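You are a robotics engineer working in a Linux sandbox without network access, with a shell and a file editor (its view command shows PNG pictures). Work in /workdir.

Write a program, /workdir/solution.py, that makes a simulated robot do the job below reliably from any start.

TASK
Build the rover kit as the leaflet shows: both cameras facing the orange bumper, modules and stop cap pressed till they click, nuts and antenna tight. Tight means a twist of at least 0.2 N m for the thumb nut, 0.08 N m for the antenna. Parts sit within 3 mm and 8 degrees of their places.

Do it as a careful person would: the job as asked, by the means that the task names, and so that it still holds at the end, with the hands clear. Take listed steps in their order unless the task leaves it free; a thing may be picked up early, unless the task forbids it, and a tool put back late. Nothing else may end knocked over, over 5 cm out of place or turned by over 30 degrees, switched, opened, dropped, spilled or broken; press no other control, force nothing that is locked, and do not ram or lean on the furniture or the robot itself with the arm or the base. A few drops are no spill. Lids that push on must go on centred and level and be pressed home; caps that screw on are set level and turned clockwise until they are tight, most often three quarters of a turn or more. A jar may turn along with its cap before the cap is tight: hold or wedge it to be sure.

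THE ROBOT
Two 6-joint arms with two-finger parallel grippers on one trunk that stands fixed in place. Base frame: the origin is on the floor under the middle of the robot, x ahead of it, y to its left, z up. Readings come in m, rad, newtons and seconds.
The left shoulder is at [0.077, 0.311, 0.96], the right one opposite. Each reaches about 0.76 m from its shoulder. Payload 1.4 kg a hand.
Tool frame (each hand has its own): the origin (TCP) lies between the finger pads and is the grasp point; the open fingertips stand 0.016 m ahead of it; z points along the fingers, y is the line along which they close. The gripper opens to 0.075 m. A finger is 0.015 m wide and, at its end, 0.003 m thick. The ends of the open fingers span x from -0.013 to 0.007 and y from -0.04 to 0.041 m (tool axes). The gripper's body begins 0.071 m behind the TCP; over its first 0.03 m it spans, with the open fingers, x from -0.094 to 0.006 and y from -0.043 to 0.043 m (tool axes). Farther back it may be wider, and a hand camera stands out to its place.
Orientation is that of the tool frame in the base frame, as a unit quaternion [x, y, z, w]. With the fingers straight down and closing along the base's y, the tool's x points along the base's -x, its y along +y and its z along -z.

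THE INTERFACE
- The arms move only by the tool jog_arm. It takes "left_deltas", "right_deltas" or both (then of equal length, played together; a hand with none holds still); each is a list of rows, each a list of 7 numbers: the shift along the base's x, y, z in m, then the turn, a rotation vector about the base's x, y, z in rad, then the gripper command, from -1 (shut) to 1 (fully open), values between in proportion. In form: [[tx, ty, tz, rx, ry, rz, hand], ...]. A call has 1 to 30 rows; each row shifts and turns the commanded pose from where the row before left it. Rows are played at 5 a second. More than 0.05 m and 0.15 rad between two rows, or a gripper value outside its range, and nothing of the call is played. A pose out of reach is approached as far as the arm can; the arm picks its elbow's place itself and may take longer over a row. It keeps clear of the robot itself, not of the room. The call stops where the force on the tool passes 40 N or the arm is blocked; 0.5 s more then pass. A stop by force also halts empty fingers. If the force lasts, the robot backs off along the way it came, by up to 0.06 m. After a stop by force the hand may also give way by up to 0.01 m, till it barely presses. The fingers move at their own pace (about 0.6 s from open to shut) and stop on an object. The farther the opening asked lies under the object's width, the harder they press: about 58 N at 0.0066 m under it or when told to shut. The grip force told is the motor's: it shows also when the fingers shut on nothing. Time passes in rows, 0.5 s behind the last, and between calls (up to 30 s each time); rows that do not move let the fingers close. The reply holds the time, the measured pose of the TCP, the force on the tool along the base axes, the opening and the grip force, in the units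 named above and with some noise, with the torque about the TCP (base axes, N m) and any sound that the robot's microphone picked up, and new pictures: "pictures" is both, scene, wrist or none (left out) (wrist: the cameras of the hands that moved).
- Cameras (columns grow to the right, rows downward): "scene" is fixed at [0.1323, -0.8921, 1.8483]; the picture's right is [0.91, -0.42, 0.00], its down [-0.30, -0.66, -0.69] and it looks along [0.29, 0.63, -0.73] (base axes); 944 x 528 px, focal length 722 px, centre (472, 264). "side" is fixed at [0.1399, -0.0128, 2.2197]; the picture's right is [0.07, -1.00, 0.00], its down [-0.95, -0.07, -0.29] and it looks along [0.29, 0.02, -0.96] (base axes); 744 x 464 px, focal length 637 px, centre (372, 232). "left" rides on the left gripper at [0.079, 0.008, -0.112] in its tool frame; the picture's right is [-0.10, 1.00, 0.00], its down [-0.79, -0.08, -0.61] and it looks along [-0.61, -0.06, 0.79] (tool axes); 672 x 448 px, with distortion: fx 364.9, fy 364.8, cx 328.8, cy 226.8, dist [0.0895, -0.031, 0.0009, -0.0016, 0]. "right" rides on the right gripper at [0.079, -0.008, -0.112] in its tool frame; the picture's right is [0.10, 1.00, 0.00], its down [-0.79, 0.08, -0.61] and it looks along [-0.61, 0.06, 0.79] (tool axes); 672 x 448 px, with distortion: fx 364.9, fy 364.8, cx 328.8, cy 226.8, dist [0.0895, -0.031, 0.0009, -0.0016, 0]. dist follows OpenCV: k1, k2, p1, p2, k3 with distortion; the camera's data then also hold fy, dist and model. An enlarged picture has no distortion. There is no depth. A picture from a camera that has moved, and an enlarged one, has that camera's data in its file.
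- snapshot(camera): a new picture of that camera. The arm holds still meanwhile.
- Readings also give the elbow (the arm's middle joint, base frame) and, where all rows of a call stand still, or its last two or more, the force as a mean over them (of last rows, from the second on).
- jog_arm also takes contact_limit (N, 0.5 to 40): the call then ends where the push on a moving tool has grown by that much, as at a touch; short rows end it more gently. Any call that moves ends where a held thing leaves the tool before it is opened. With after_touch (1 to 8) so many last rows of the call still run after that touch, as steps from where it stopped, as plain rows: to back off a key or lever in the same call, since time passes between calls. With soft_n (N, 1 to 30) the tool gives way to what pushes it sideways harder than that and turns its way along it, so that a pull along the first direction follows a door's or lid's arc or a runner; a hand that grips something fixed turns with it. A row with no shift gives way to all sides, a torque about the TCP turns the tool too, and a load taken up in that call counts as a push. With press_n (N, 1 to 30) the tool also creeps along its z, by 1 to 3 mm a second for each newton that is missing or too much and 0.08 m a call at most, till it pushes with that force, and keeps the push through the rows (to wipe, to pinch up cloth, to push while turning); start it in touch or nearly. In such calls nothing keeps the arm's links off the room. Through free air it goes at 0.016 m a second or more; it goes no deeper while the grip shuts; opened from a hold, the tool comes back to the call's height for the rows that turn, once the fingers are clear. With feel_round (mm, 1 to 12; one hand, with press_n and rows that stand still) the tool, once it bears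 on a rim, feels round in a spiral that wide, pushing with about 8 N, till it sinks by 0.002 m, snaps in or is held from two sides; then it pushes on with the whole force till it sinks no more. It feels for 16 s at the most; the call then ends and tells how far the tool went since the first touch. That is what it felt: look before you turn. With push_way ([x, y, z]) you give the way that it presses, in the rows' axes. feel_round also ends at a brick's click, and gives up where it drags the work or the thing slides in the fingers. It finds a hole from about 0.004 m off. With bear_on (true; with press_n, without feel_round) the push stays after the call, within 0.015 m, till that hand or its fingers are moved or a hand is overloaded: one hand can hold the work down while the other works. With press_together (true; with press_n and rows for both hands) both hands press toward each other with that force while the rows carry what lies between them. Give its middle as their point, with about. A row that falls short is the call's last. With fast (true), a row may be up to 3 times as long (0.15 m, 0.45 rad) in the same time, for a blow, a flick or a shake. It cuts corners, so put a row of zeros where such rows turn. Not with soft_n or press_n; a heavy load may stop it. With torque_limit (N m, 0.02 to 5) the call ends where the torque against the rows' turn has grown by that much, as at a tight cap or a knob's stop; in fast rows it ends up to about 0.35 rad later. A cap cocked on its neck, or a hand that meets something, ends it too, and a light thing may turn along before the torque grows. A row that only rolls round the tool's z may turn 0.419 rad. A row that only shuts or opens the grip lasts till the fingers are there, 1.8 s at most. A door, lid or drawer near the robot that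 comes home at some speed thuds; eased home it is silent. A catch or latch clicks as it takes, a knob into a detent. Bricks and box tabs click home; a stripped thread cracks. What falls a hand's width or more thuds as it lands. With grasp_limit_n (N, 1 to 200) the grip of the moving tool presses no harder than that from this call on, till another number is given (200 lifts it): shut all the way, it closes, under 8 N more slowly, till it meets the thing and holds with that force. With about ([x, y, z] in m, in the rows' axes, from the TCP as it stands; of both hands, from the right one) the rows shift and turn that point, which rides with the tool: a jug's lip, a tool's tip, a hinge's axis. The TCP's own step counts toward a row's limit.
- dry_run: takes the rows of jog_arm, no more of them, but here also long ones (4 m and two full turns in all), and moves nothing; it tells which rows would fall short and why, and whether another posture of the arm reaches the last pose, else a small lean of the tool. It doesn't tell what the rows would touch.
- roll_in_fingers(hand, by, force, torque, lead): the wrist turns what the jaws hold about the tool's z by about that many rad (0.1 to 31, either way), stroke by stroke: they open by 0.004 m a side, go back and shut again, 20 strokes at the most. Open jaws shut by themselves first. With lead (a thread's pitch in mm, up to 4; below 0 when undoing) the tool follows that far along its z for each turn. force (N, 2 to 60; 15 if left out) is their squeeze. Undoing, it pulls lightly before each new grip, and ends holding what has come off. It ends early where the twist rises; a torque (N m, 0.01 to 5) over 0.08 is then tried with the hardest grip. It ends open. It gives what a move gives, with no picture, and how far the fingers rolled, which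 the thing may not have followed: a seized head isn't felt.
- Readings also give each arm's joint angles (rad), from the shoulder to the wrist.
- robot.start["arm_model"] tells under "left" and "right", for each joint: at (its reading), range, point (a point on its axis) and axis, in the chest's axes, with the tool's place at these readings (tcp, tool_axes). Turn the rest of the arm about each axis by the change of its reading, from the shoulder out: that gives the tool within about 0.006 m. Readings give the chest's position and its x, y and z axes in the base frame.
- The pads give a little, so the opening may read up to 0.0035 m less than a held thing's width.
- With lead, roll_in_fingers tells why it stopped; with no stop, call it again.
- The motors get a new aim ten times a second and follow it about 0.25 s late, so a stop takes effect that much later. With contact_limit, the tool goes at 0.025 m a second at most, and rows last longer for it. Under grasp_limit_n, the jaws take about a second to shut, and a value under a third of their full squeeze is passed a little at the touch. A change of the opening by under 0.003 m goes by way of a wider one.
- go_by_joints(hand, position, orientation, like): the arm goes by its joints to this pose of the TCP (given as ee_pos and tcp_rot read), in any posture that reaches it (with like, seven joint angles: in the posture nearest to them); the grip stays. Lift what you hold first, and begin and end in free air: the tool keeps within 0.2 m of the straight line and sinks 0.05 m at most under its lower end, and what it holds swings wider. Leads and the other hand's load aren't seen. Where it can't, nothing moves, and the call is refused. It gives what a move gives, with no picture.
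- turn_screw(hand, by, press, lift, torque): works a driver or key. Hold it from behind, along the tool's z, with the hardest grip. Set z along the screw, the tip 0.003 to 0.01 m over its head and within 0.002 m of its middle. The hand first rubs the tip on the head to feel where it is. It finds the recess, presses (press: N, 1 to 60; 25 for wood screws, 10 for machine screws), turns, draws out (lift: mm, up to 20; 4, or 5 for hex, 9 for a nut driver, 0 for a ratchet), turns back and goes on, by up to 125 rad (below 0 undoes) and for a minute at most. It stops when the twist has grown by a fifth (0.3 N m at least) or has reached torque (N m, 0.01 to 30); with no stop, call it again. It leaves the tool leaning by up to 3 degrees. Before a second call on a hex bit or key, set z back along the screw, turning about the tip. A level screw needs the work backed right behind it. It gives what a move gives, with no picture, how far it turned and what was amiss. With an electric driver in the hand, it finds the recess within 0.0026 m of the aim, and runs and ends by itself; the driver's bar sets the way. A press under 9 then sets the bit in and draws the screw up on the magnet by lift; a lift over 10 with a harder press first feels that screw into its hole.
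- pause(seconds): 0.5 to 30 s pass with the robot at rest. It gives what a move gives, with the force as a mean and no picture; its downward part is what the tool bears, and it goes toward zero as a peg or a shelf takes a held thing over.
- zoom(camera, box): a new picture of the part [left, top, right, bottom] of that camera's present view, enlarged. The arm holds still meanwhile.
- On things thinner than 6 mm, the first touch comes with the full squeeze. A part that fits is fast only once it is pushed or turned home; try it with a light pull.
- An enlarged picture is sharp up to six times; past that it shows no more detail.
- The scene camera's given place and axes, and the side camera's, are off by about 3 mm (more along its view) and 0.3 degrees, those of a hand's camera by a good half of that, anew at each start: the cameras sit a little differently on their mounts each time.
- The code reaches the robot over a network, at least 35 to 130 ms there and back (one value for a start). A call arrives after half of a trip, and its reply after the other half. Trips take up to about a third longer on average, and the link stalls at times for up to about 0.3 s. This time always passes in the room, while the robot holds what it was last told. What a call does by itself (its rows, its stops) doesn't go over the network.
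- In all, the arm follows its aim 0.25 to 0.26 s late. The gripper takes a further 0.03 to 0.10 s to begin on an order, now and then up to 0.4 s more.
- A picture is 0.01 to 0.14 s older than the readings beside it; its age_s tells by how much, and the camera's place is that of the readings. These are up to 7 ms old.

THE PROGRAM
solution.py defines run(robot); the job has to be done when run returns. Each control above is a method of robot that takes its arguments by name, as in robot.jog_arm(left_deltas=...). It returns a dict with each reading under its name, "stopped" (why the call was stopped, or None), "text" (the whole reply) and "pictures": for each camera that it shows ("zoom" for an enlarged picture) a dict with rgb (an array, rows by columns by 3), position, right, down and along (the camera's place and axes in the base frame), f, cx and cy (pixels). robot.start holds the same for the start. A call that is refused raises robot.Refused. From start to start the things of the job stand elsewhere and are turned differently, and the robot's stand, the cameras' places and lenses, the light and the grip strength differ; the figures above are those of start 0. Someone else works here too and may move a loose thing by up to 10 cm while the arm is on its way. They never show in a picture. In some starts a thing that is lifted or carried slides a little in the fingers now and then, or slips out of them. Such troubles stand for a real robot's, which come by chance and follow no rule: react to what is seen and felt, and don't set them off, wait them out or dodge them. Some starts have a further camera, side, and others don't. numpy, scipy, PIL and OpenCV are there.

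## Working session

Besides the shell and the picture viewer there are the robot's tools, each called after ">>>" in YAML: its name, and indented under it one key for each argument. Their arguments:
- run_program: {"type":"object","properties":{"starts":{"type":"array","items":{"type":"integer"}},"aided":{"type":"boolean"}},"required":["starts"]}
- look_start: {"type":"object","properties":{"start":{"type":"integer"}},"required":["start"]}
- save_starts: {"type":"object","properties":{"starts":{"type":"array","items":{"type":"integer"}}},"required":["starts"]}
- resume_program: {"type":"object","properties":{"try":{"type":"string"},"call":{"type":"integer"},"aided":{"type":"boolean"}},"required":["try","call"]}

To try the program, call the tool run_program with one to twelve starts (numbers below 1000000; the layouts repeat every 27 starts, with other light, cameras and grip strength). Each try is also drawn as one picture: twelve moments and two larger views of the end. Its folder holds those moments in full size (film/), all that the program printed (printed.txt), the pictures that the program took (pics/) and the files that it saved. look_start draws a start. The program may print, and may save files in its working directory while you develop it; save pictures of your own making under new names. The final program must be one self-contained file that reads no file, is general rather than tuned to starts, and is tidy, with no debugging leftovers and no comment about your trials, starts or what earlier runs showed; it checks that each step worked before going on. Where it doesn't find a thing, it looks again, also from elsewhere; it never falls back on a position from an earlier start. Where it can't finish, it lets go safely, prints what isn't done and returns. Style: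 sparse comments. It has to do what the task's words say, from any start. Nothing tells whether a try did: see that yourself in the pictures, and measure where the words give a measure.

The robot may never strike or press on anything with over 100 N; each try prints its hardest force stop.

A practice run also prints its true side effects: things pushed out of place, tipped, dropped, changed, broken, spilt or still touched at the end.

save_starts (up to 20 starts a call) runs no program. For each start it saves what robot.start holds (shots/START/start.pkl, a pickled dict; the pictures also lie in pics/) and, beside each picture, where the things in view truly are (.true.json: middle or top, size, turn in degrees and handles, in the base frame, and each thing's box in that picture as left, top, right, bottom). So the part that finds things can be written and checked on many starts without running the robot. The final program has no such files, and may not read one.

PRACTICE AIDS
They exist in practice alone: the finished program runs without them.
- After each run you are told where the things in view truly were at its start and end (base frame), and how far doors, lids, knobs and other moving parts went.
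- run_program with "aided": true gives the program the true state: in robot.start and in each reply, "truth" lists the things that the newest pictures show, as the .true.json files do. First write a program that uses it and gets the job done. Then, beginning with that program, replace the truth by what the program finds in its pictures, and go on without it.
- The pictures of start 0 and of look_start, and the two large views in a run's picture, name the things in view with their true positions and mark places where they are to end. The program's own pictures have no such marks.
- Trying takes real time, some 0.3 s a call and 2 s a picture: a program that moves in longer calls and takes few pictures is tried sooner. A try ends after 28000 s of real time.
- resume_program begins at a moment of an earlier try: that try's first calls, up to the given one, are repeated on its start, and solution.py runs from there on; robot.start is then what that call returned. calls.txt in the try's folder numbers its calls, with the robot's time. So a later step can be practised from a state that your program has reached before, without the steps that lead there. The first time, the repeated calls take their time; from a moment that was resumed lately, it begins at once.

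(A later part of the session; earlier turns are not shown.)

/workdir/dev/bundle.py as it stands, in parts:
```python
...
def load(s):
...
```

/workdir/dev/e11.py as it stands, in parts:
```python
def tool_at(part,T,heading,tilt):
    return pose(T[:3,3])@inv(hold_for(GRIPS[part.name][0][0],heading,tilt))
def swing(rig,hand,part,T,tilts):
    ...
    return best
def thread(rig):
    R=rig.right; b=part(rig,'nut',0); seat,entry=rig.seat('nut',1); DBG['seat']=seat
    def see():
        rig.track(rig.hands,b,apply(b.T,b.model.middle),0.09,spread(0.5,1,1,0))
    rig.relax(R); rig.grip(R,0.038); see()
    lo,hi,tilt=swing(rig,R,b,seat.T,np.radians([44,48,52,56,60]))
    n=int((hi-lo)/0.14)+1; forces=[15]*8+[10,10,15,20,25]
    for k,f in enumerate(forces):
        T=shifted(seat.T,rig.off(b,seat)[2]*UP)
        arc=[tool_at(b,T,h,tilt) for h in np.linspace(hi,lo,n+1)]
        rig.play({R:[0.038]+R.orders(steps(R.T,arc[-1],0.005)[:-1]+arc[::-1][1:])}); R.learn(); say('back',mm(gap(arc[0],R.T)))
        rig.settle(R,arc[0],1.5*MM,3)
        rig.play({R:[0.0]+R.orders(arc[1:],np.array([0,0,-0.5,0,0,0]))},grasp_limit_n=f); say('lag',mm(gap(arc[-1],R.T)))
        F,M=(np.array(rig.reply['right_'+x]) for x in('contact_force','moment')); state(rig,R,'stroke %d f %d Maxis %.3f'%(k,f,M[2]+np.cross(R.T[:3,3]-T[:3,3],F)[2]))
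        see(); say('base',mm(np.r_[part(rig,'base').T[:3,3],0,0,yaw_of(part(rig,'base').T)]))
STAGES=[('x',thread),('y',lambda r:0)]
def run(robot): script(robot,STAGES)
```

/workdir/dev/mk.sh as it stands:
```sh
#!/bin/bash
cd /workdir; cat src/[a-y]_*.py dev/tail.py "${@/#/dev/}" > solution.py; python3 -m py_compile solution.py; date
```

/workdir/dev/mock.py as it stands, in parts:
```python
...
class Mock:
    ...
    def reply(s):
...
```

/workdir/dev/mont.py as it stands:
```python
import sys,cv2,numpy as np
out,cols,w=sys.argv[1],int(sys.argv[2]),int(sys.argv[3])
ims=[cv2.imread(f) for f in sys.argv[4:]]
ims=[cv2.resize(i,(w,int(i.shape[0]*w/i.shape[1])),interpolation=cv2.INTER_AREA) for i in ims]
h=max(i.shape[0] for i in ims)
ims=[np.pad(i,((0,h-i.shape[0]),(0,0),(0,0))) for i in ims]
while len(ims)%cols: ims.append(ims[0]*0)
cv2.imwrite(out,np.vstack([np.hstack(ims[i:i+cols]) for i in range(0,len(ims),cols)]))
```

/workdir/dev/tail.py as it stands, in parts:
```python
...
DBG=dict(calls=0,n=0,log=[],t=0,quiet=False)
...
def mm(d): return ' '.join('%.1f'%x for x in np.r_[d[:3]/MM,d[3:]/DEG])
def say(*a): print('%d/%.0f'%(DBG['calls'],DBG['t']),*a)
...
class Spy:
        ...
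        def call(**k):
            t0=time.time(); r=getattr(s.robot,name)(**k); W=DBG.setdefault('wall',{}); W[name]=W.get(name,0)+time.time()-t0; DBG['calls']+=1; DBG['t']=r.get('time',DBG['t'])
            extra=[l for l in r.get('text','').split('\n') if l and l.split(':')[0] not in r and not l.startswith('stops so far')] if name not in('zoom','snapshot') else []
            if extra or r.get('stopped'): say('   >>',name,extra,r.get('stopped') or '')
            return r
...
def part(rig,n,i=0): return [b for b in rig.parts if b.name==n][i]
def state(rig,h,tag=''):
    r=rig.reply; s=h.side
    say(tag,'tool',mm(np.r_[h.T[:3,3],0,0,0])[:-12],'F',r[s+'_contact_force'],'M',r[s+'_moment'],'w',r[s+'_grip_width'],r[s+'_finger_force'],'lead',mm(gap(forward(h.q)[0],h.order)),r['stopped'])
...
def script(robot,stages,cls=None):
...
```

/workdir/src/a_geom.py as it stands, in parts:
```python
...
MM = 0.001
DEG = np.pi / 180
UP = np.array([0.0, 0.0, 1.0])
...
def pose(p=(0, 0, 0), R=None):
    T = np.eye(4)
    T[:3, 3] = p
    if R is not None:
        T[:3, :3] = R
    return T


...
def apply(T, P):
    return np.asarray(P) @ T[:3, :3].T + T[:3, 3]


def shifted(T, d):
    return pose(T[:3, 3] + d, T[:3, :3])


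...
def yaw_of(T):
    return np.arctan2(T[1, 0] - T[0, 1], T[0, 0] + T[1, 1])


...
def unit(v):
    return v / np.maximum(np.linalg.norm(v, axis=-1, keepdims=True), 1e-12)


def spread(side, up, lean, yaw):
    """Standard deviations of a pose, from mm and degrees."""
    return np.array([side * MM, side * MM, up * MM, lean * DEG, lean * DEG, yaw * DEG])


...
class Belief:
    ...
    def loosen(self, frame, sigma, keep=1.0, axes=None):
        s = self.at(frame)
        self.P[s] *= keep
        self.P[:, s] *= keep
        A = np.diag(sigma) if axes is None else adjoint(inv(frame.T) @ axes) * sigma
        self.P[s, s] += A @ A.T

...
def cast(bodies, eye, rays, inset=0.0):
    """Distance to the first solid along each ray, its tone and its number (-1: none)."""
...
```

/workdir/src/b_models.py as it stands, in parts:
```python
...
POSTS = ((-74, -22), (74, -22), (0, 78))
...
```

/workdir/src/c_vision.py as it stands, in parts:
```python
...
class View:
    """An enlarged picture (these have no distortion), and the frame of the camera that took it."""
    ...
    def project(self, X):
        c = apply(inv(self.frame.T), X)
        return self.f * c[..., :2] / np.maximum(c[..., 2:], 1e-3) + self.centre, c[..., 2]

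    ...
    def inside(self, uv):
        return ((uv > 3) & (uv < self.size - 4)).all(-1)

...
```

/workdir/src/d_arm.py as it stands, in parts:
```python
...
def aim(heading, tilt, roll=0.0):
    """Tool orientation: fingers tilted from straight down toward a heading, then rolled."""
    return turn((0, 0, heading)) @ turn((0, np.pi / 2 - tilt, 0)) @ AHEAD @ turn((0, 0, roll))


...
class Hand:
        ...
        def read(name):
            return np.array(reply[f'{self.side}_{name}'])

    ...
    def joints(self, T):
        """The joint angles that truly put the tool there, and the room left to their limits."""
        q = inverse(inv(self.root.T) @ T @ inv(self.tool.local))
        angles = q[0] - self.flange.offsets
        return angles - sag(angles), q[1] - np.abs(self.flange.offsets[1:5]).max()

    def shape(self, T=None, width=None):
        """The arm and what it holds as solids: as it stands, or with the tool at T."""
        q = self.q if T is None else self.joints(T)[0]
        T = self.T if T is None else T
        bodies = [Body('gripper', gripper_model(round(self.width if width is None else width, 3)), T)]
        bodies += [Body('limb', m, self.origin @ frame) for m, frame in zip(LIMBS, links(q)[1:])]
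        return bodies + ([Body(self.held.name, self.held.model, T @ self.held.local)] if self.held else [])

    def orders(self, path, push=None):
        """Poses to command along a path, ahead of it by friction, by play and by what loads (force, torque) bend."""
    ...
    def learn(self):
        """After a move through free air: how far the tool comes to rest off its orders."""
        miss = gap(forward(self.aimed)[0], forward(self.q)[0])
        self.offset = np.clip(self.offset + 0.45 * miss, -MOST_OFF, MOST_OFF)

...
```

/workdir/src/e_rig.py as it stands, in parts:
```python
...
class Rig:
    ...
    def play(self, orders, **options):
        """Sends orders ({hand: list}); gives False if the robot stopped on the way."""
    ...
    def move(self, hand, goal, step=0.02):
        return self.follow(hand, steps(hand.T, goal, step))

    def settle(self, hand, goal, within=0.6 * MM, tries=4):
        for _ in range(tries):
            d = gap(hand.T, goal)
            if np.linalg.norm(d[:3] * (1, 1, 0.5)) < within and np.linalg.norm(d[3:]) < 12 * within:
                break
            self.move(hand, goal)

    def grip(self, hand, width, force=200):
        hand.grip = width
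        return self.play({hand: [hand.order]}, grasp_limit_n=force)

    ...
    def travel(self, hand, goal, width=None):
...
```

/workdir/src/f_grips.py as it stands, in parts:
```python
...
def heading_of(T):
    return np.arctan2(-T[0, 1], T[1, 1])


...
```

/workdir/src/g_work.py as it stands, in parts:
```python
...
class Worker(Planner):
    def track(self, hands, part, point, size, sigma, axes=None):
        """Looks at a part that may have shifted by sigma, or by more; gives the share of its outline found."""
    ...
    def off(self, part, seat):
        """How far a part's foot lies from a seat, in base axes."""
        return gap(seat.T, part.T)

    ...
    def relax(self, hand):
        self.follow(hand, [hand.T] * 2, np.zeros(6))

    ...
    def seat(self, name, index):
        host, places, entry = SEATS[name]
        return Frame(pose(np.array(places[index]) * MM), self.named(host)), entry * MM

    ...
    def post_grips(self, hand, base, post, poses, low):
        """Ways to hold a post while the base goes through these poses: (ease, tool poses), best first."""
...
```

```bash
cd /workdir/runs; grep -v '^ *$' 015_start7/printed.txt | cut -c1-185
```

```text
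99/0 ==== checkpoint x
100/198     r move n 2 err 0.3 0.1 2.3 0.0 0.2 0.0 push [0. 0. 0.] F [5.9, 5.2, 1.2] w 23.3
101/199     r grip w 38.1 0.0
103/199   track v[102, 103] x1 base 0.82/64 nut 0.76/134 | moved -0.1 0.0 -0.0 -0.0 0.6 0.0 | off -0.2 0.0 1.5 -1.6 0.8 -133.1
103/199 44.0 [-4.6 55.4 44. ]
103/199 48.0 [-14.6  65.4  48. ]
103/199 52.0 [-19.6  70.4  52. ]
103/199 56.0 [-24.6  75.4  56. ]
103/199 59.99999999999999 [-24.6  75.4  56. ]
104/204 back 0.8 -0.5 2.1 -0.3 0.0 0.3
105/209 lag 2.4 -0.8 1.5 0.4 0.2 0.1
105/209 stroke 0 f 15 Maxis 0.104 tool 621.7 -29.8 907.3 F [-7.7, -6.0, -0.4] M [0.01, -0.09, 0.07] w 0.0238 11.8 lead -4.7 0.6 -7.1 -0.7 0.5 -0.1 None
107/209   track v[106, 107] x1 base 0.82/47 nut 0.79/114 | moved 0.1 0.0 -0.4 0.3 -0.6 -0.0 | off -0.1 -0.0 1.1 -0.7 0.9 -133.2
107/209 base 601.3 41.8 740.0 0.0 0.0 -55.5
108/213 back 1.6 0.6 0.8 0.0 -0.5 0.0
109/214     r move n 1 err -1.4 -0.3 -1.4 -0.2 0.4 0.0 w 37.8
110/215     r move n 1 err 0.7 -0.3 2.1 0.2 0.0 0.1 w 37.8
111/219 lag 1.2 -0.5 -1.1 0.3 0.3 -0.0
111/219 stroke 1 f 15 Maxis 0.143 tool 620.4 -29.6 904.2 F [-7.6, -8.0, -0.6] M [0.09, 0.02, 0.09] w 0.0244 14.0 lead -3.9 0.3 -5.2 -0.6 0.4 -0.0 None
113/219   track v[112, 113] x1 base 0.83/47 nut 0.78/112 | moved 0.0 -0.1 -0.5 0.0 -0.8 -0.0 | off -0.1 -0.1 0.6 0.2 0.5 -133.2
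113/219 base 601.3 41.8 740.0 0.0 0.0 -55.5
114/224 back -0.2 1.0 1.6 -0.1 -0.1 0.4
115/228 lag 0.3 0.0 -3.6 0.4 0.7 0.2
115/228 stroke 2 f 15 Maxis 0.178 tool 619.6 -29.0 901.2 F [-8.3, -8.4, 0.1] M [0.08, 0.05, 0.11] w 0.0254 9.0 lead -3.1 -0.8 -3.6 -0.7 0.0 -0.4 None
117/228   track v[116, 117] x1 base 0.82/48 nut 0.78/104 | moved 0.0 -0.1 -0.3 0.2 -0.3 -0.0 | off -0.1 -0.2 0.3 0.6 0.5 -133.2
117/228 base 601.3 41.8 740.0 0.0 0.0 -55.5
118/233 back 1.0 -0.8 -0.8 -0.2 0.1 -0.3
119/237 lag 0.5 -0.2 -3.5 0.8 0.5 0.4
119/237 stroke 3 f 15 Maxis 0.040 tool 619.7 -29.2 901.0 F [7.5, 6.0, 0.2] M [-0.11, 0.13, 0.09] w 0.0255 10.3 lead -3.7 -0.1 -3.3 -0.9 0.3 -0.5 None
121/237   track v[120, 121] x1 base 0.83/53 nut 0.78/90 | moved -0.1 0.1 -0.2 0.1 0.2 -0.0 | off -0.2 -0.1 0.1 0.5 0.7 -133.2
121/237 base 601.3 41.8 740.0 0.0 0.0 -55.5
122/241 back -0.1 -0.3 0.2 -0.3 -0.1 -0.1
123/246 lag 0.3 -0.2 -1.0 0.5 0.2 0.1
123/246 stroke 4 f 15 Maxis 0.183 tool 619.6 -29.2 903.3 F [-7.5, -6.3, -0.5] M [0.06, -0.07, 0.13] w 0.0247 10.2 lead -3.6 0.1 -5.6 -0.5 0.6 -0.2 None
125/246   track v[124, 125] x1 base 0.83/48 nut 0.79/114 | moved 0.1 0.1 -0.5 -0.3 0.0 -0.0 | off -0.2 -0.1 -0.4 0.3 0.4 -133.2
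125/246 base 601.3 41.8 740.0 0.0 0.0 -55.5
126/250 back 0.1 0.0 -0.2 0.1 0.0 -0.1
127/255 lag 0.0 -0.3 -3.8 0.4 0.6 0.5
127/255 stroke 5 f 15 Maxis 0.178 tool 619.3 -29.4 900.1 F [-7.4, -7.1, -1.1] M [0.06, 0.03, 0.12] w 0.0238 14.8 lead -3.3 0.2 -2.9 -0.4 0.2 -0.5 None
129/255   track v[128, 129] x1 base 0.83/52 nut 0.77/88 | moved 0.3 -0.0 0.1 -0.1 0.3 0.0 | off 0.1 -0.1 -0.3 -0.1 0.4 -133.2
129/255 base 601.3 41.8 740.0 0.0 0.0 -55.5
130/259 back -0.1 -0.8 0.1 -0.1 0.1 0.1
131/264 lag 0.5 -0.0 -1.6 0.3 0.6 0.8
131/264 stroke 6 f 15 Maxis 0.220 tool 619.8 -29.1 902.4 F [7.1, 4.0, 0.5] M [0.02, 0.11, 0.26] w 0.025 17.4 lead -3.7 0.3 -5.1 -0.3 0.1 -0.9 None
133/264   track v[132, 133] x1 base 0.83/65 nut 0.76/99 | moved 0.1 -0.0 -0.3 -0.1 0.3 0.0 | off 0.2 -0.1 -0.5 -0.4 0.4 -133.2
133/264 base 601.3 41.8 740.0 0.0 0.0 -55.5
134/268 back 0.2 1.1 0.7 0.0 -0.1 -0.1
135/273 lag -1.9 -0.5 -5.4 0.3 1.6 0.9
135/273 stroke 7 f 15 Maxis 0.189 tool 617.4 -29.6 898.3 F [-2.9, -1.7, -0.4] M [0.13, -0.07, 0.17] w 0.0242 16.5 lead -1.5 0.3 -1.5 -0.3 -0.8 -0.9 None
137/273   track v[136, 137] x1 base 0.83/67 nut 0.79/78 | moved -0.1 0.1 -0.2 -0.0 0.0 -0.0 | off 0.1 -0.0 -0.7 -0.5 0.4 -133.2
137/273 base 601.3 41.8 740.0 0.0 0.0 -55.5
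138/278 back 1.4 -0.6 0.1 0.2 -0.2 -0.1
139/278     r move n 1 err 0.3 -0.6 1.3 0.0 -0.0 -0.0 w 38.2
140/283 lag -1.3 -1.2 -4.5 0.1 0.9 0.6
140/283 stroke 8 f 10 Maxis 0.156 tool 618.0 -30.2 899.0 F [-1.6, -1.9, 0.6] M [0.04, 0.04, 0.14] w 0.0243 10.9 lead -2.4 1.4 -3.0 -0.2 -0.0 -0.6 None
142/283   track v[141, 142] x1 base 0.82/64 nut 0.81/76 | moved -0.1 -0.0 -0.2 0.1 0.2 -0.0 | off 0.1 -0.0 -0.9 -0.7 0.6 -133.2
142/283 base 601.3 41.8 740.0 0.0 0.0 -55.5
143/288 back -0.3 0.5 -0.4 -0.2 -0.0 -0.0
144/293 lag -2.4 -1.4 -4.7 0.3 1.5 0.6
144/293 stroke 9 f 10 Maxis 0.216 tool 616.9 -30.5 898.7 F [-3.3, -3.9, 1.0] M [0.08, -0.03, 0.18] w 0.0245 9.5 lead -0.7 1.3 -2.5 -0.3 -0.6 -0.6 None
146/293   track v[145, 146] x1 base 0.82/67 nut 0.78/84 | moved -0.1 0.1 -0.1 0.1 0.0 -0.0 | off 0.1 0.0 -0.9 -0.6 0.7 -133.2
146/293 base 601.3 41.8 740.0 0.0 0.0 -55.5
147/297 back 1.1 -1.3 0.3 -0.1 0.1 0.0
148/298     r move n 1 err -0.6 -0.0 -2.1 0.3 0.4 0.1 w 38.3
149/303 lag 1.1 -2.9 -1.4 -0.1 0.8 0.3
149/303 stroke 10 f 15 Maxis 0.181 tool 620.4 -32.0 902.0 F [-0.9, -2.3, -0.2] M [0.0, -0.03, 0.17] w 0.0241 14.4 lead -3.7 3.2 -4.9 0.0 -0.2 -0.4 None
151/303   track v[150, 151] x1 base 0.82/58 nut 0.80/94 | moved -0.1 -0.0 0.1 -0.2 0.1 -0.0 | off -0.1 0.0 -0.9 -0.8 0.5 -133.2
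151/303 base 601.3 41.8 740.0 0.0 0.0 -55.5
152/307 back 1.7 0.7 1.0 -0.2 -0.2 0.0
153/308     r move n 1 err 0.8 -1.9 -0.4 0.1 -0.1 -0.2 w 38.1
154/309     r move n 1 err 0.4 -1.1 0.4 -0.1 0.1 -0.0 w 38.1
155/314 lag 2.4 -3.5 -2.3 0.1 0.7 0.3
155/314 stroke 11 f 20 Maxis 0.182 tool 621.6 -32.6 901.1 F [-0.6, -3.8, 0.4] M [-0.04, 0.07, 0.17] w 0.0242 18.3 lead -5.7 4.5 -4.3 -0.1 0.1 -0.4 None
157/314   track v[156, 157] x1 base 0.82/59 nut 0.80/83 | moved -0.0 -0.0 0.0 0.2 0.3 -0.0 | off -0.1 0.0 -0.9 -1.0 0.9 -133.2
157/314 base 601.3 41.7 740.0 0.0 0.0 -55.5
158/318 back 1.1 -0.3 0.4 -0.0 -0.0 0.0
159/322 lag 0.2 -4.2 -1.3 -0.1 1.1 0.5
159/322 stroke 12 f 25 Maxis 0.244 tool 619.4 -33.3 902.1 F [-1.9, -3.0, 0.0] M [0.03, 0.02, 0.23] w 0.0235 22.8 lead -3.3 5.0 -5.5 0.1 -0.3 -0.6 None
161/322   track v[160, 161] x1 base 0.66/67 nut 0.73/95 | moved -0.1 0.1 -0.3 0.1 0.0 0.0 | off -0.2 0.1 -1.1 -1.0 0.9 -133.2
161/322 base 601.3 41.7 740.0 0.0 0.0 -55.5
161/322 ==== checkpoint y
161/322 wall {'jog_arm': 101, 'zoom': 35} cpu 13
```

```bash
cd /workdir; python3 - <<'E'
s=open('dev/e11.py').read()
s=s[:s.index('def thread')]+'''
def thread(rig):
    R=rig.right; L=rig.left; b=part(rig,'nut',0); seat,entry=rig.seat('nut',1); DBG['seat']=seat; base=part(rig,'base')
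    def see():
        rig.belief.loosen(base,spread(0.5,0,0,0.3))
        rig.track([R],b,apply(b.T,b.model.middle),0.09,spread(0.2,0.5,0.3,0))
    rig.relax(R); rig.grip(R,0.038); see()
    lo,hi,tilt=swing(rig,R,b,seat.T,np.radians([56]))
    e,path=rig.post_grips(L,base,POSTS[0],[base.T],75)[0]; G=path[0]
    rig.travel(L,shifted(G,-0.03*G[:3,2]),0.024); rig.move(L,G,0.008); rig.grip(L,0,30)
    n=int((hi-lo)/0.14)+1
    def tell(tag):
        F,M=(np.array(rig.reply['right_'+x]) for x in('contact_force','moment')); state(rig,R,'%s head %.1f Maxis %.3f'%(tag,heading_of(R.T)/DEG,M[2]+np.cross(R.T[:3,3]-seat.T[:3,3],F)[2]))
    def ready(hi):
        T=shifted(seat.T,rig.off(b,seat)[2]*UP)
        h0=heading_of(R.T); arc=[tool_at(b,T,h,tilt) for h in np.linspace(h0,hi,int(abs(hi-h0)/0.14)+2)]
        rig.play({R:[0.038]+R.orders(arc)}); R.learn(); rig.settle(R,arc[-1],1.5*MM,3); return T
    for k in range(5):
        T=ready(hi); arc=[tool_at(b,T,h,tilt) for h in np.linspace(hi,lo,n+1)]
        rig.play({R:[0.0]+R.orders(arc[1:])},grasp_limit_n=20); tell('stroke %d'%k); see()
    for lim in (0.15,0.15,0.15,0.2,0.3,0.45,0.8):
        T=ready(hi-0.15); rig.grip(R,0); tell('gripped')
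        arc=[tool_at(b,T,h,tilt) for h in hi-0.15-0.04*np.arange(1,31)]
        rig.play({R:R.orders(arc)},torque_limit=lim); tell('limit %.2f'%lim); rig.call('pause',seconds=1); tell('pause'); rig.relax(R); see()
        say('base',mm(np.r_[base.T[:3,3],0,0,yaw_of(base.T)]))
STAGES=[('x',thread),('y',lambda r:0)]
def run(robot): script(robot,STAGES)
'''
open('dev/e11.py','w').write(s)
E
dev/mk.sh ck.py e11.py
```

```text
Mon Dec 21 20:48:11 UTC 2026
```

>>> resume_program:
  try: "014_start7"
  call: 99

```text
start 7: the program ran to its end; ended at 334 s after 68 calls; force stops 0; side effects: rv base is still touched; rv nut0 is still touched; picture: runs/016_start7/film.png
truly, at the start (base frame, m): rover base middle [0.628, 0.05, 0.82], turned -88.0 degrees; short spacer middle [0.459, 0.208, 0.766], turned -89.0 degrees; long spacer middle [0.462, 0.074, 0.773], turned -89.0 degrees; short spacer middle [0.46, 0.163, 0.766], turned -89.0 degrees; long spacer middle [0.463, 0.029, 0.773], turned -89.0 degrees; short spacer middle [0.461, 0.119, 0.766], turned -89.0 degrees; long spacer middle [0.463, -0.016, 0.773], turned -89.0 degrees; plywood deck middle [0.668, 0.268, 0.764], turned -94.0 degrees; top deck middle [0.669, -0.18, 0.767], turned -100.0 degrees; rover battery middle [0.5, 0.301, 0.753], turned -74.0 degrees; rover computer middle [0.662, 0.432, 0.753], turned -111.0 degrees; camera mast middle [0.465, -0.114, 0.799], turned -89.0 degrees; motor driver middle [0.555, 0.434, 0.752], turned -63.0 degrees; stereo camera middle [0.473, -0.207, 0.753], turned -105.0 degrees; thumb nut middle [0.432, -0.307, 0.748], turned 179.0 degrees; thumb nut middle [0.665, -0.329, 0.748], turned 160.0 degrees
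truly, at the end (base frame, m): rover base middle [0.6, 0.039, 0.82], turned -58.0 degrees; short spacer middle [0.459, 0.208, 0.766], turned -89.0 degrees; long spacer middle [0.462, 0.074, 0.773], turned -89.0 degrees; short spacer middle [0.46, 0.163, 0.766], turned -89.0 degrees; long spacer middle [0.463, 0.029, 0.773], turned -89.0 degrees; short spacer middle [0.461, 0.119, 0.766], turned -89.0 degrees; long spacer middle [0.463, -0.016, 0.773], turned -89.0 degrees; plywood deck middle [0.668, 0.268, 0.764], turned -94.0 degrees; top deck middle [0.669, -0.18, 0.767], turned -100.0 degrees; rover battery middle [0.5, 0.301, 0.753], turned -74.0 degrees; rover computer middle [0.662, 0.432, 0.753], turned -111.0 degrees; camera mast middle [0.465, -0.114, 0.799], turned -89.0 degrees; motor driver middle [0.555, 0.434, 0.752], turned -63.0 degrees; stereo camera middle [0.473, -0.207, 0.753], turned -105.0 degrees; thumb nut middle [0.621, -0.035, 0.894], turned -133.0 degrees; thumb nut middle [0.665, -0.329, 0.748], turned 160.0 degrees
904.5 F [-2.2, -0.3, -0.6] M [0.02, -0.02, -0.01] w 0.0237 50.2 lead 0.3 -1.2 -3.5 0.1 0.0 -0.0 None
164/332    >> jog_arm [] stopped in row 22 (right hand): the torque grew by the amount asked; the commanded pose is now the measured one
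164/332 limit 0.80 head 21.6 Maxis 0.147 tool 620.1 -34.7 904.1 F [0.4, -1.1, 0.0] M [0.11, -0.02, 0.14] w 0.0234 50.0 lead 0.0 0.0 0.0 0.0 0.0 0.0 stopped in row 22 (right hand): the torque grew by the amount asked; the commanded pose is now the measured one
165/333 pause head 21.6 Maxis 0.323 tool 620.1 -34.8 904.0 F [1.1, -0.1, 1.3] M [0.04, 0.09, 0.32] w 0.0234 49.6 lead -0.0 0.1 0.1 0.0 -0.0 0.0 None
166/334     r move n 2 err 0.0 0.0 0.0 0.0 0.0 0.0 push [0. 0. 0.] F [-0.4, -0.6, -0.1] w 23.4
167/334   track v[167] x1 base 0.78/130 nut 0.79/79 | moved -0.9 -0.3 -0.0 0.1 -0.1 -1.0 | off -0.0 -0.2 -0.4 0.3 0.3 -133.1
167/334 base 602.4 41.2 740.0 0.0 0.0 -56.5
167/334 ==== checkpoint y
167/334 wall {'jog_arm': 221, 'zoom': 20, 'pause': 21} cpu 11
```

```bash
cd /workdir/runs; grep -v '^ *$' 016_start7/printed.txt | grep -v 'move n' | cut -c1-230
```

```text
99/0 ==== checkpoint x
101/198     r grip w 38.0 0.0
102/198   track v[102] x1 base 0.82/34 nut 0.77/68 | moved 0.0 0.0 0.4 -0.2 -0.0 0.0 | off -0.1 0.0 1.9 -1.0 0.3 -133.2
102/198 56.0 [-24.6  75.4  56. ]
105/207     l grip w 7.8 30.2
108/215 stroke 0 head -24.8 Maxis 0.045 tool 621.9 -29.8 908.0 F [6.2, 4.2, -0.5] M [-0.12, 0.05, 0.07] w 0.0236 17.4 lead -4.8 1.5 -3.9 -0.4 0.2 0.1 None
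109/215   track v[109] x1 base 0.83/32 nut 0.82/81 | moved 0.3 0.1 0.0 0.1 -0.1 0.1 | off -0.1 -0.0 1.9 -0.8 0.3 -133.2
111/224 stroke 1 head -24.6 Maxis 0.045 tool 620.2 -29.7 903.7 F [-9.8, -7.2, -1.4] M [0.15, -0.13, -0.01] w 0.0245 18.1 lead -3.0 1.6 -0.1 -0.2 -0.4 -0.2 None
112/224   track v[112] x1 base 0.83/32 nut 0.81/78 | moved 0.3 -0.1 -0.8 -0.0 -0.2 0.0 | off 0.0 -0.0 1.1 -0.6 0.2 -133.2
114/233 stroke 2 head -24.1 Maxis 0.170 tool 621.0 -29.5 902.8 F [-7.9, -7.5, -1.1] M [-0.01, -0.08, 0.12] w 0.025 16.3 lead -4.1 1.1 -0.7 -0.5 -0.1 -0.8 None
115/233   track v[115] x1 base 0.83/31 nut 0.78/68 | moved 0.0 0.2 -0.6 0.0 -0.1 0.0 | off 0.0 -0.0 0.5 -0.4 0.1 -133.2
117/241 stroke 3 head -24.3 Maxis 0.116 tool 621.2 -29.5 899.7 F [-8.6, -9.2, -2.7] M [0.14, 0.05, 0.06] w 0.0248 18.5 lead -4.2 1.1 2.1 -0.3 -0.3 -0.7 None
118/241   track v[118] x1 base 0.83/32 nut 0.80/56 | moved 0.2 -0.0 -0.3 0.0 -0.0 0.0 | off 0.1 -0.1 0.2 -0.4 0.1 -133.2
120/250 stroke 4 head -24.5 Maxis 0.161 tool 620.5 -29.4 899.7 F [-9.4, -8.2, -0.8] M [0.14, -0.05, 0.1] w 0.0243 18.7 lead -3.2 0.5 2.2 -0.5 -0.5 -0.6 None
121/250   track v[121] x1 base 0.83/32 nut 0.80/51 | moved 0.1 -0.1 -0.4 -0.0 -0.1 0.0 | off 0.1 -0.1 -0.2 -0.3 0.1 -133.2
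123/255     r grip w 23.3 50.5
123/255 gripped head 67.1 Maxis 0.015 tool 623.3 -38.3 903.6 F [-2.2, -0.1, 0.9] M [-0.03, -0.08, 0.03] w 0.0233 50.5 lead -1.7 -0.5 -2.4 0.3 0.2 -0.5 None
124/267 limit 0.15 head -1.7 Maxis 0.163 tool 619.6 -31.5 902.4 F [-6.6, -5.5, -1.0] M [-0.01, 0.05, 0.13] w 0.0233 50.0 lead -2.2 -0.1 -1.3 0.1 -0.1 -0.7 None
125/268 pause head -1.6 Maxis 0.090 tool 619.5 -31.3 902.9 F [-1.9, -1.6, -0.4] M [-0.04, -0.01, 0.08] w 0.0233 50.3 lead -2.4 0.2 -1.8 0.0 -0.1 -0.7 None
127/269   track v[127] x1 base 0.83/33 nut 0.82/73 | moved 0.2 0.1 -0.0 0.2 -0.0 0.0 | off 0.2 -0.1 -0.2 -0.2 0.3 -133.2
127/269 base 601.7 42.0 740.0 0.0 0.0 -55.3
130/274     r grip w 24.9 49.7
130/274 gripped head 66.8 Maxis 0.044 tool 623.8 -37.1 905.0 F [2.8, 0.8, 0.6] M [-0.01, 0.06, 0.03] w 0.0249 49.7 lead -2.5 0.8 2.2 0.0 -0.2 -0.4 None
131/283 limit 0.15 head -1.6 Maxis 0.130 tool 620.6 -31.7 903.4 F [-6.2, -6.2, 0.5] M [0.04, -0.16, 0.1] w 0.0249 50.0 lead -4.0 1.2 -3.2 -0.1 0.1 -0.7 None
132/284 pause head -1.6 Maxis 0.079 tool 620.5 -31.5 904.0 F [-2.0, -1.7, 1.0] M [0.01, -0.06, 0.07] w 0.0249 50.4 lead -3.9 1.1 -3.8 -0.0 0.1 -0.8 None
134/285   track v[134] x1 base 0.83/32 nut 0.81/85 | moved 0.1 -0.1 -0.2 -0.0 -0.2 0.0 | off 0.2 0.0 -0.4 -0.0 0.1 -133.2
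134/285 base 601.8 41.8 740.0 0.0 0.0 -55.3
136/290     r grip w 23.3 49.9
136/290 gripped head 67.0 Maxis -0.053 tool 623.9 -38.0 903.4 F [-3.7, -0.5, 0.1] M [-0.03, -0.02, -0.03] w 0.0233 49.9 lead -2.5 -0.3 -3.3 0.3 0.2 -0.4 None
137/294    >> jog_arm [] stopped in row 11 (right hand): the torque grew by the amount asked; the commanded pose is now the measured one
137/294 limit 0.15 head 43.6 Maxis -0.134 tool 622.3 -37.0 903.5 F [-0.7, 0.1, -0.8] M [0.0, 0.04, -0.13] w 0.0233 49.9 lead 0.0 0.0 0.0 0.0 0.0 0.0 stopped in row 11 (right hand): the torque grew by the amount asked; the commande
138/296 pause head 43.4 Maxis -0.062 tool 622.2 -37.0 903.6 F [0.1, 0.8, 1.3] M [-0.01, 0.04, -0.06] w 0.0233 49.8 lead 0.1 0.0 -0.2 -0.0 -0.0 0.1 None
140/297   track v[140] x1 base 0.81/135 nut 0.83/51 | moved 0.5 -0.3 0.1 -0.0 -0.1 0.0 | off -0.0 0.0 -0.3 0.1 0.1 -133.2
140/297 base 602.5 41.5 740.0 0.0 0.0 -55.2
143/302     r grip w 25.0 49.8
143/302 gripped head 66.4 Maxis -0.039 tool 623.5 -38.5 903.5 F [-1.2, 0.3, -0.2] M [0.05, -0.06, -0.03] w 0.025 49.8 lead 1.6 -1.6 3.1 0.5 -0.3 0.0 None
144/303    >> jog_arm [] stopped in row 3 (right hand): the torque grew by the amount asked; the commanded pose is now the measured one
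144/303 limit 0.20 head 61.9 Maxis -0.105 tool 622.8 -38.4 903.0 F [-2.3, 0.1, 0.2] M [0.05, -0.15, -0.09] w 0.025 50.1 lead 0.0 0.0 0.0 0.0 0.0 0.0 stopped in row 3 (right hand): the torque grew by the amount asked; the commanded
145/305 pause head 61.9 Maxis -0.046 tool 622.8 -38.4 903.1 F [-1.1, -0.2, 0.8] M [0.02, -0.1, -0.04] w 0.025 50.5 lead -0.1 0.1 -0.1 0.0 0.0 0.0 None
147/306   track v[147] x1 base 0.81/104 nut 0.81/72 | moved -0.6 -0.5 0.0 0.1 -0.0 -0.2 | off 0.1 0.0 -0.2 0.2 0.2 -133.2
147/306 base 602.1 41.0 740.0 0.0 0.0 -55.5
149/309     r grip w 25.1 50.3
149/309 gripped head 66.8 Maxis -0.081 tool 623.8 -37.6 905.3 F [-2.2, 0.0, -0.6] M [-0.02, -0.06, -0.07] w 0.0251 50.3 lead -0.3 -1.7 -4.3 0.3 0.5 0.1 None
150/310    >> jog_arm [] stopped in row 3 (right hand): the torque grew by the amount asked; the commanded pose is now the measured one
150/310 limit 0.30 head 62.9 Maxis -0.131 tool 623.8 -38.0 905.3 F [-4.1, -0.6, -0.4] M [0.12, -0.07, -0.11] w 0.0251 50.1 lead 0.0 0.0 0.0 0.0 0.0 0.0 stopped in row 3 (right hand): the torque grew by the amount asked; the comman
151/311 pause head 62.8 Maxis -0.060 tool 623.8 -37.9 905.6 F [-2.0, -0.2, -0.3] M [0.1, -0.07, -0.05] w 0.0251 49.3 lead 0.0 -0.1 -0.3 0.0 -0.0 0.1 None
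153/312   track v[153] x1 base 0.80/67 nut 0.83/85 | moved -0.1 -0.2 -0.0 0.0 0.0 0.0 | off 0.0 0.0 -0.3 0.2 0.2 -133.2
153/312 base 601.9 40.8 740.0 0.0 0.0 -55.4
157/317     r grip w 24.7 50.6
157/317 gripped head 66.7 Maxis 0.002 tool 622.9 -38.8 901.8 F [0.7, 0.7, 0.1] M [0.04, 0.04, 0.0] w 0.0247 50.6 lead 1.4 -2.3 2.6 -0.1 -0.1 -0.6 None
158/319    >> jog_arm [] stopped in row 6 (right hand): the torque grew by the amount asked; the commanded pose is now the measured one
158/319 limit 0.45 head 57.5 Maxis -0.188 tool 622.3 -38.5 901.3 F [-5.2, -0.8, 0.0] M [0.09, -0.11, -0.16] w 0.0246 50.0 lead 0.0 0.0 0.0 0.0 0.0 0.0 stopped in row 6 (right hand): the torque grew by the amount asked; the command
159/321 pause head 57.5 Maxis 0.013 tool 622.2 -38.6 901.6 F [-1.8, -1.1, -0.1] M [0.01, -0.09, 0.02] w 0.0246 49.8 lead 0.1 0.0 -0.3 -0.0 0.0 0.0 None
161/322   track v[161] x1 base 0.82/106 nut 0.80/57 | moved -0.1 -0.0 -0.1 -0.0 -0.0 -0.1 | off 0.0 0.1 -0.4 0.2 0.1 -133.2
161/322 base 601.9 40.8 740.0 0.0 0.0 -55.5
163/325     r grip w 23.7 50.2
163/325 gripped head 66.9 Maxis -0.021 tool 622.9 -38.2 904.5 F [-2.2, -0.3, -0.6] M [0.02, -0.02, -0.01] w 0.0237 50.2 lead 0.3 -1.2 -3.5 0.1 0.0 -0.0 None
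164/332    >> jog_arm [] stopped in row 22 (right hand): the torque grew by the amount asked; the commanded pose is now the measured one
164/332 limit 0.80 head 21.6 Maxis 0.147 tool 620.1 -34.7 904.1 F [0.4, -1.1, 0.0] M [0.11, -0.02, 0.14] w 0.0234 50.0 lead 0.0 0.0 0.0 0.0 0.0 0.0 stopped in row 22 (right hand): the torque grew by the amount asked; the commanded
165/333 pause head 21.6 Maxis 0.323 tool 620.1 -34.8 904.0 F [1.1, -0.1, 1.3] M [0.04, 0.09, 0.32] w 0.0234 49.6 lead -0.0 0.1 0.1 0.0 -0.0 0.0 None
167/334   track v[167] x1 base 0.78/130 nut 0.79/79 | moved -0.9 -0.3 -0.0 0.1 -0.1 -1.0 | off -0.0 -0.2 -0.4 0.3 0.3 -133.1
167/334 base 602.4 41.2 740.0 0.0 0.0 -56.5
167/334 ==== checkpoint y
167/334 wall {'jog_arm': 221, 'zoom': 20, 'pause': 21} cpu 11
```

```bash
cd /workdir; cat dev/dv.py; cat > dev/t16.py <<'E'
import sys,pickle,glob
exec(''.join(open(f).read() for f in sorted(glob.glob('/workdir/src/[a-y]_*.py'))))
class R: pass
g=np.stack(np.meshgrid(np.linspace(0.42,0.78,19),np.linspace(-0.42,0.48,46),[0.75]),-1).reshape(-1,3)
for s in range(17):
    r=R(); r.start=pickle.load(open(f'shots/{s}/start.pkl','rb')); rig=Worker(r); eye=rig.cameras['scene'].frame.T[:3,3]
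    out=[]
    for f in (lambda h:h.T, rig.rest, lambda h:pose(h.origin[:3,3]+(0.2,0.12*h.sign,0.02),aim(0.55*h.sign,0.0)),lambda h:pose(h.origin[:3,3]+(0.12,0.2*h.sign,0.0),aim(1.0*h.sign,0.0)),lambda h:pose(h.origin[:3,3]+(0.2,-0.03*h.sign,-0.02),aim(-0.15*h.sign,0.0))):
        d=cast([b for h in rig.hands for b in h.shape(f(h))],eye,unit(g-eye))[0]
        out.append('%.2f'%np.mean(d<9))
    v=View(r.start['pictures']['scene'],rig.cameras['scene'].frame); uv,_=v.project(g)
    print(s,eye.round(2),out,'in',v.inside(uv).mean().round(2),uv.min(0).round(),uv.max(0).round(),'side' in rig.cameras, r.start['left_ee_pos'],r.start['chest position'],[round(h.joints(f(h))[1],2) for h in rig.hands])
E
python3 dev/t16.py; python3 dev/mont.py /tmp/m.png 3 630 $(for s in 1 2 5 10 12 14; do ls shots/$s/pics/*scene.png; done)
```

```text
import glob, pickle, json, sys, time
_src=''.join(open(f).read() for f in sorted(glob.glob('/workdir/src/[a-y]_*.py')))
exec(compile(_src,'src','exec'))
np.set_printoptions(precision=4,suppress=True,linewidth=170)
def draw(view,edges=None,bodies=None,scene=None,k=1,gamma=1.0):
    im=cv2.resize((255*(view.rgb/255.)**gamma).astype(np.uint8),None,fx=k,fy=k,interpolation=cv2.INTER_CUBIC)
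    if bodies is not None: edges=[Edges(view,b,scene or bodies) for b in bodies]
    for e in edges:
        if e.view is not view or not len(e): continue
        s=e.support() if hasattr(e,'found') else np.ones(len(e))
        for uv,w in zip(e.place(),s):
            cv2.circle(im,tuple(int(x) for x in ((uv+0.5)*k-0.5)*16),14,(0,255,255) if w>0.4 else (255,0,255),-1,cv2.LINE_AA,4)
    return im
def sheet(ims,cols,fn='/tmp/m.png'):
    h=max(i.shape[0] for i in ims);w=max(i.shape[1] for i in ims)
    ims=[np.pad(i,((0,h-i.shape[0]),(0,w-i.shape[1]),(0,0))) for i in ims]
    while len(ims)%cols: ims.append(ims[0]*0)
    cv2.imwrite(fn,np.vstack([np.hstack(ims[i:i+cols]) for i in range(0,len(ims),cols)])[...,::-1])
NAMES={'rover base':'base','rover battery':'battery','rover computer':'computer','camera mast':'mast','motor driver':'driver','thumb nut':'nut'}
def truth(s):
    seen={}
    for c in ['scene','side','left','right']:
        for t in json.load(open(f'/workdir/shots/{s}/pics/000_{c}.true.json'))['things']: seen[(t['name'],tuple(t['centre']))]=t
    return [(NAMES.get(t['name'],t['name']),flat(t['centre'][0],t['centre'][1],t['foot_top_z'][0],t['yaw']*DEG)) for t in seen.values()]
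def tcp(r,h): return pose(r[h+'_ee_pos'],Rotation.from_quat(r[h+'_tcp_rot']).as_matrix())
0 [ 0.13 -0.89  1.85] ['0.12', '0.14', '0.10', '0.00', '0.11'] in 1.0 [342. 128.] [693. 483.] True [0.2616, 0.4623, 0.9808] [-0.0, -0.0, 0.9599] [np.float64(0.37), np.float64(0.37)]
1 [0.3  0.66 1.62] ['0.04', '0.06', '0.03', '0.00', '0.05'] in 1.0 [218. 104.] [594. 537.] True [0.2636, 0.463, 0.9806] [-0.0002, 0.0, 0.96] [np.float64(0.37), np.float64(0.37)]
2 [0.3  0.59 1.69] ['0.04', '0.04', '0.01', '0.00', '0.03'] in 0.98 [208.  88.] [619. 567.] True [0.2691, 0.4533, 1.003] [-0.0001, 0.0001, 0.96] [np.float64(0.37), np.float64(0.37)]
3 [ 0.47 -0.73  1.46] ['0.00', '0.00', '0.00', '0.00', '0.00'] in 1.0 [358. 156.] [647. 530.] True [0.3007, 0.1427, 1.022] [0.0001, 0.0002, 0.96] [np.float64(0.37), np.float64(0.37)]
4 [0.34 0.86 1.42] ['0.08', '0.08', '0.03', '0.00', '0.01'] in 1.0 [204. 140.] [570. 519.] True [0.2623, 0.462, 0.9797] [-0.0001, 0.0, 0.96] [np.float64(0.37), np.float64(0.37)]
5 [0.35 0.72 1.61] ['0.01', '0.03', '0.00', '0.00', '0.00'] in 1.0 [248. 105.] [584. 515.] True [0.2615, 0.4608, 1.0079] [-0.0001, -0.0001, 0.96] [np.float64(0.37), np.float64(0.37)]
6 [0.3  0.85 1.41] ['0.03', '0.16', '0.13', '0.00', '0.03'] in 1.0 [191. 147.] [593. 534.] True [0.3045, 0.1404, 0.9815] [0.0001, -0.0001, 0.9602] [np.float64(0.37), np.float64(0.37)]
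7 [0.36 0.86 1.41] ['0.02', '0.05', '0.00', '0.00', '0.00'] in 1.0 [250. 142.] [634. 534.] True [0.2574, 0.4662, 0.9799] [-0.0002, 0.0001, 0.96] [np.float64(0.37), np.float64(0.37)]
8 [0.3  0.71 1.6 ] ['0.08', '0.08', '0.04', '0.00', '0.06'] in 1.0 [223. 113.] [603. 539.] True [0.2604, 0.4655, 1.0298] [-0.0002, 0.0001, 0.9599] [np.float64(0.37), np.float64(0.37)]
9 [0.36 0.77 2.03] ['0.06', '0.01', '0.00', '0.00', '0.00'] in 1.0 [289.  93.] [581. 501.] True [0.3176, 0.1026, 0.9818] [-0.0001, 0.0, 0.9599] [np.float64(0.37), np.float64(0.37)]
10 [0.23 0.67 1.6 ] ['0.14', '0.15', '0.11', '0.00', '0.13'] in 1.0 [210. 110.] [633. 539.] True [0.2953, 0.1486, 1.0203] [-0.0001, -0.0001, 0.9601] [np.float64(0.37), np.float64(0.37)]
11 [ 0.31 -0.55  1.7 ] ['0.02', '0.03', '0.01', '0.00', '0.02'] in 1.0 [366. 127.] [685. 513.] True [0.2954, 0.1565, 1.0229] [-0.0, 0.0001, 0.96] [np.float64(0.37), np.float64(0.37)]
12 [0.5  0.82 1.52] ['0.00', '0.00', '0.00', '0.00', '0.00'] in 1.0 [267. 123.] [531. 482.] True [0.3099, 0.1216, 0.9821] [-0.0002, 0.0001, 0.9598] [np.float64(0.37), np.float64(0.37)]
13 [ 0.37 -0.51  1.68] ['0.10', '0.01', '0.00', '0.00', '0.00'] in 1.0 [370. 124.] [663. 501.] True [0.3071, 0.1347, 0.9819] [0.0, -0.0, 0.96] [np.float64(0.37), np.float64(0.37)]
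14 [ 0.18 -0.87  1.89] ['0.07', '0.09', '0.06', '0.00', '0.07'] in 1.0 [381. 126.] [700. 482.] True [0.2604, 0.4648, 0.98] [-0.0, -0.0001, 0.96] [np.float64(0.37), np.float64(0.37)]
15 [0.34 0.7  1.6 ] ['0.02', '0.03', '0.00', '0.00', '0.01'] in 1.0 [232. 105.] [563. 514.] True [0.2594, 0.4647, 1.0245] [-0.0, -0.0, 0.9599] [np.float64(0.37), np.float64(0.37)]
16 [ 0.54 -0.78  1.42] ['0.00', '0.00', '0.00', '0.00', '0.00'] in 1.0 [384. 165.] [657. 494.] True [0.3155, 0.1068, 0.9824] [0.0001, 0.0001, 0.96] [np.float64(0.37), np.float64(0.37)]
```

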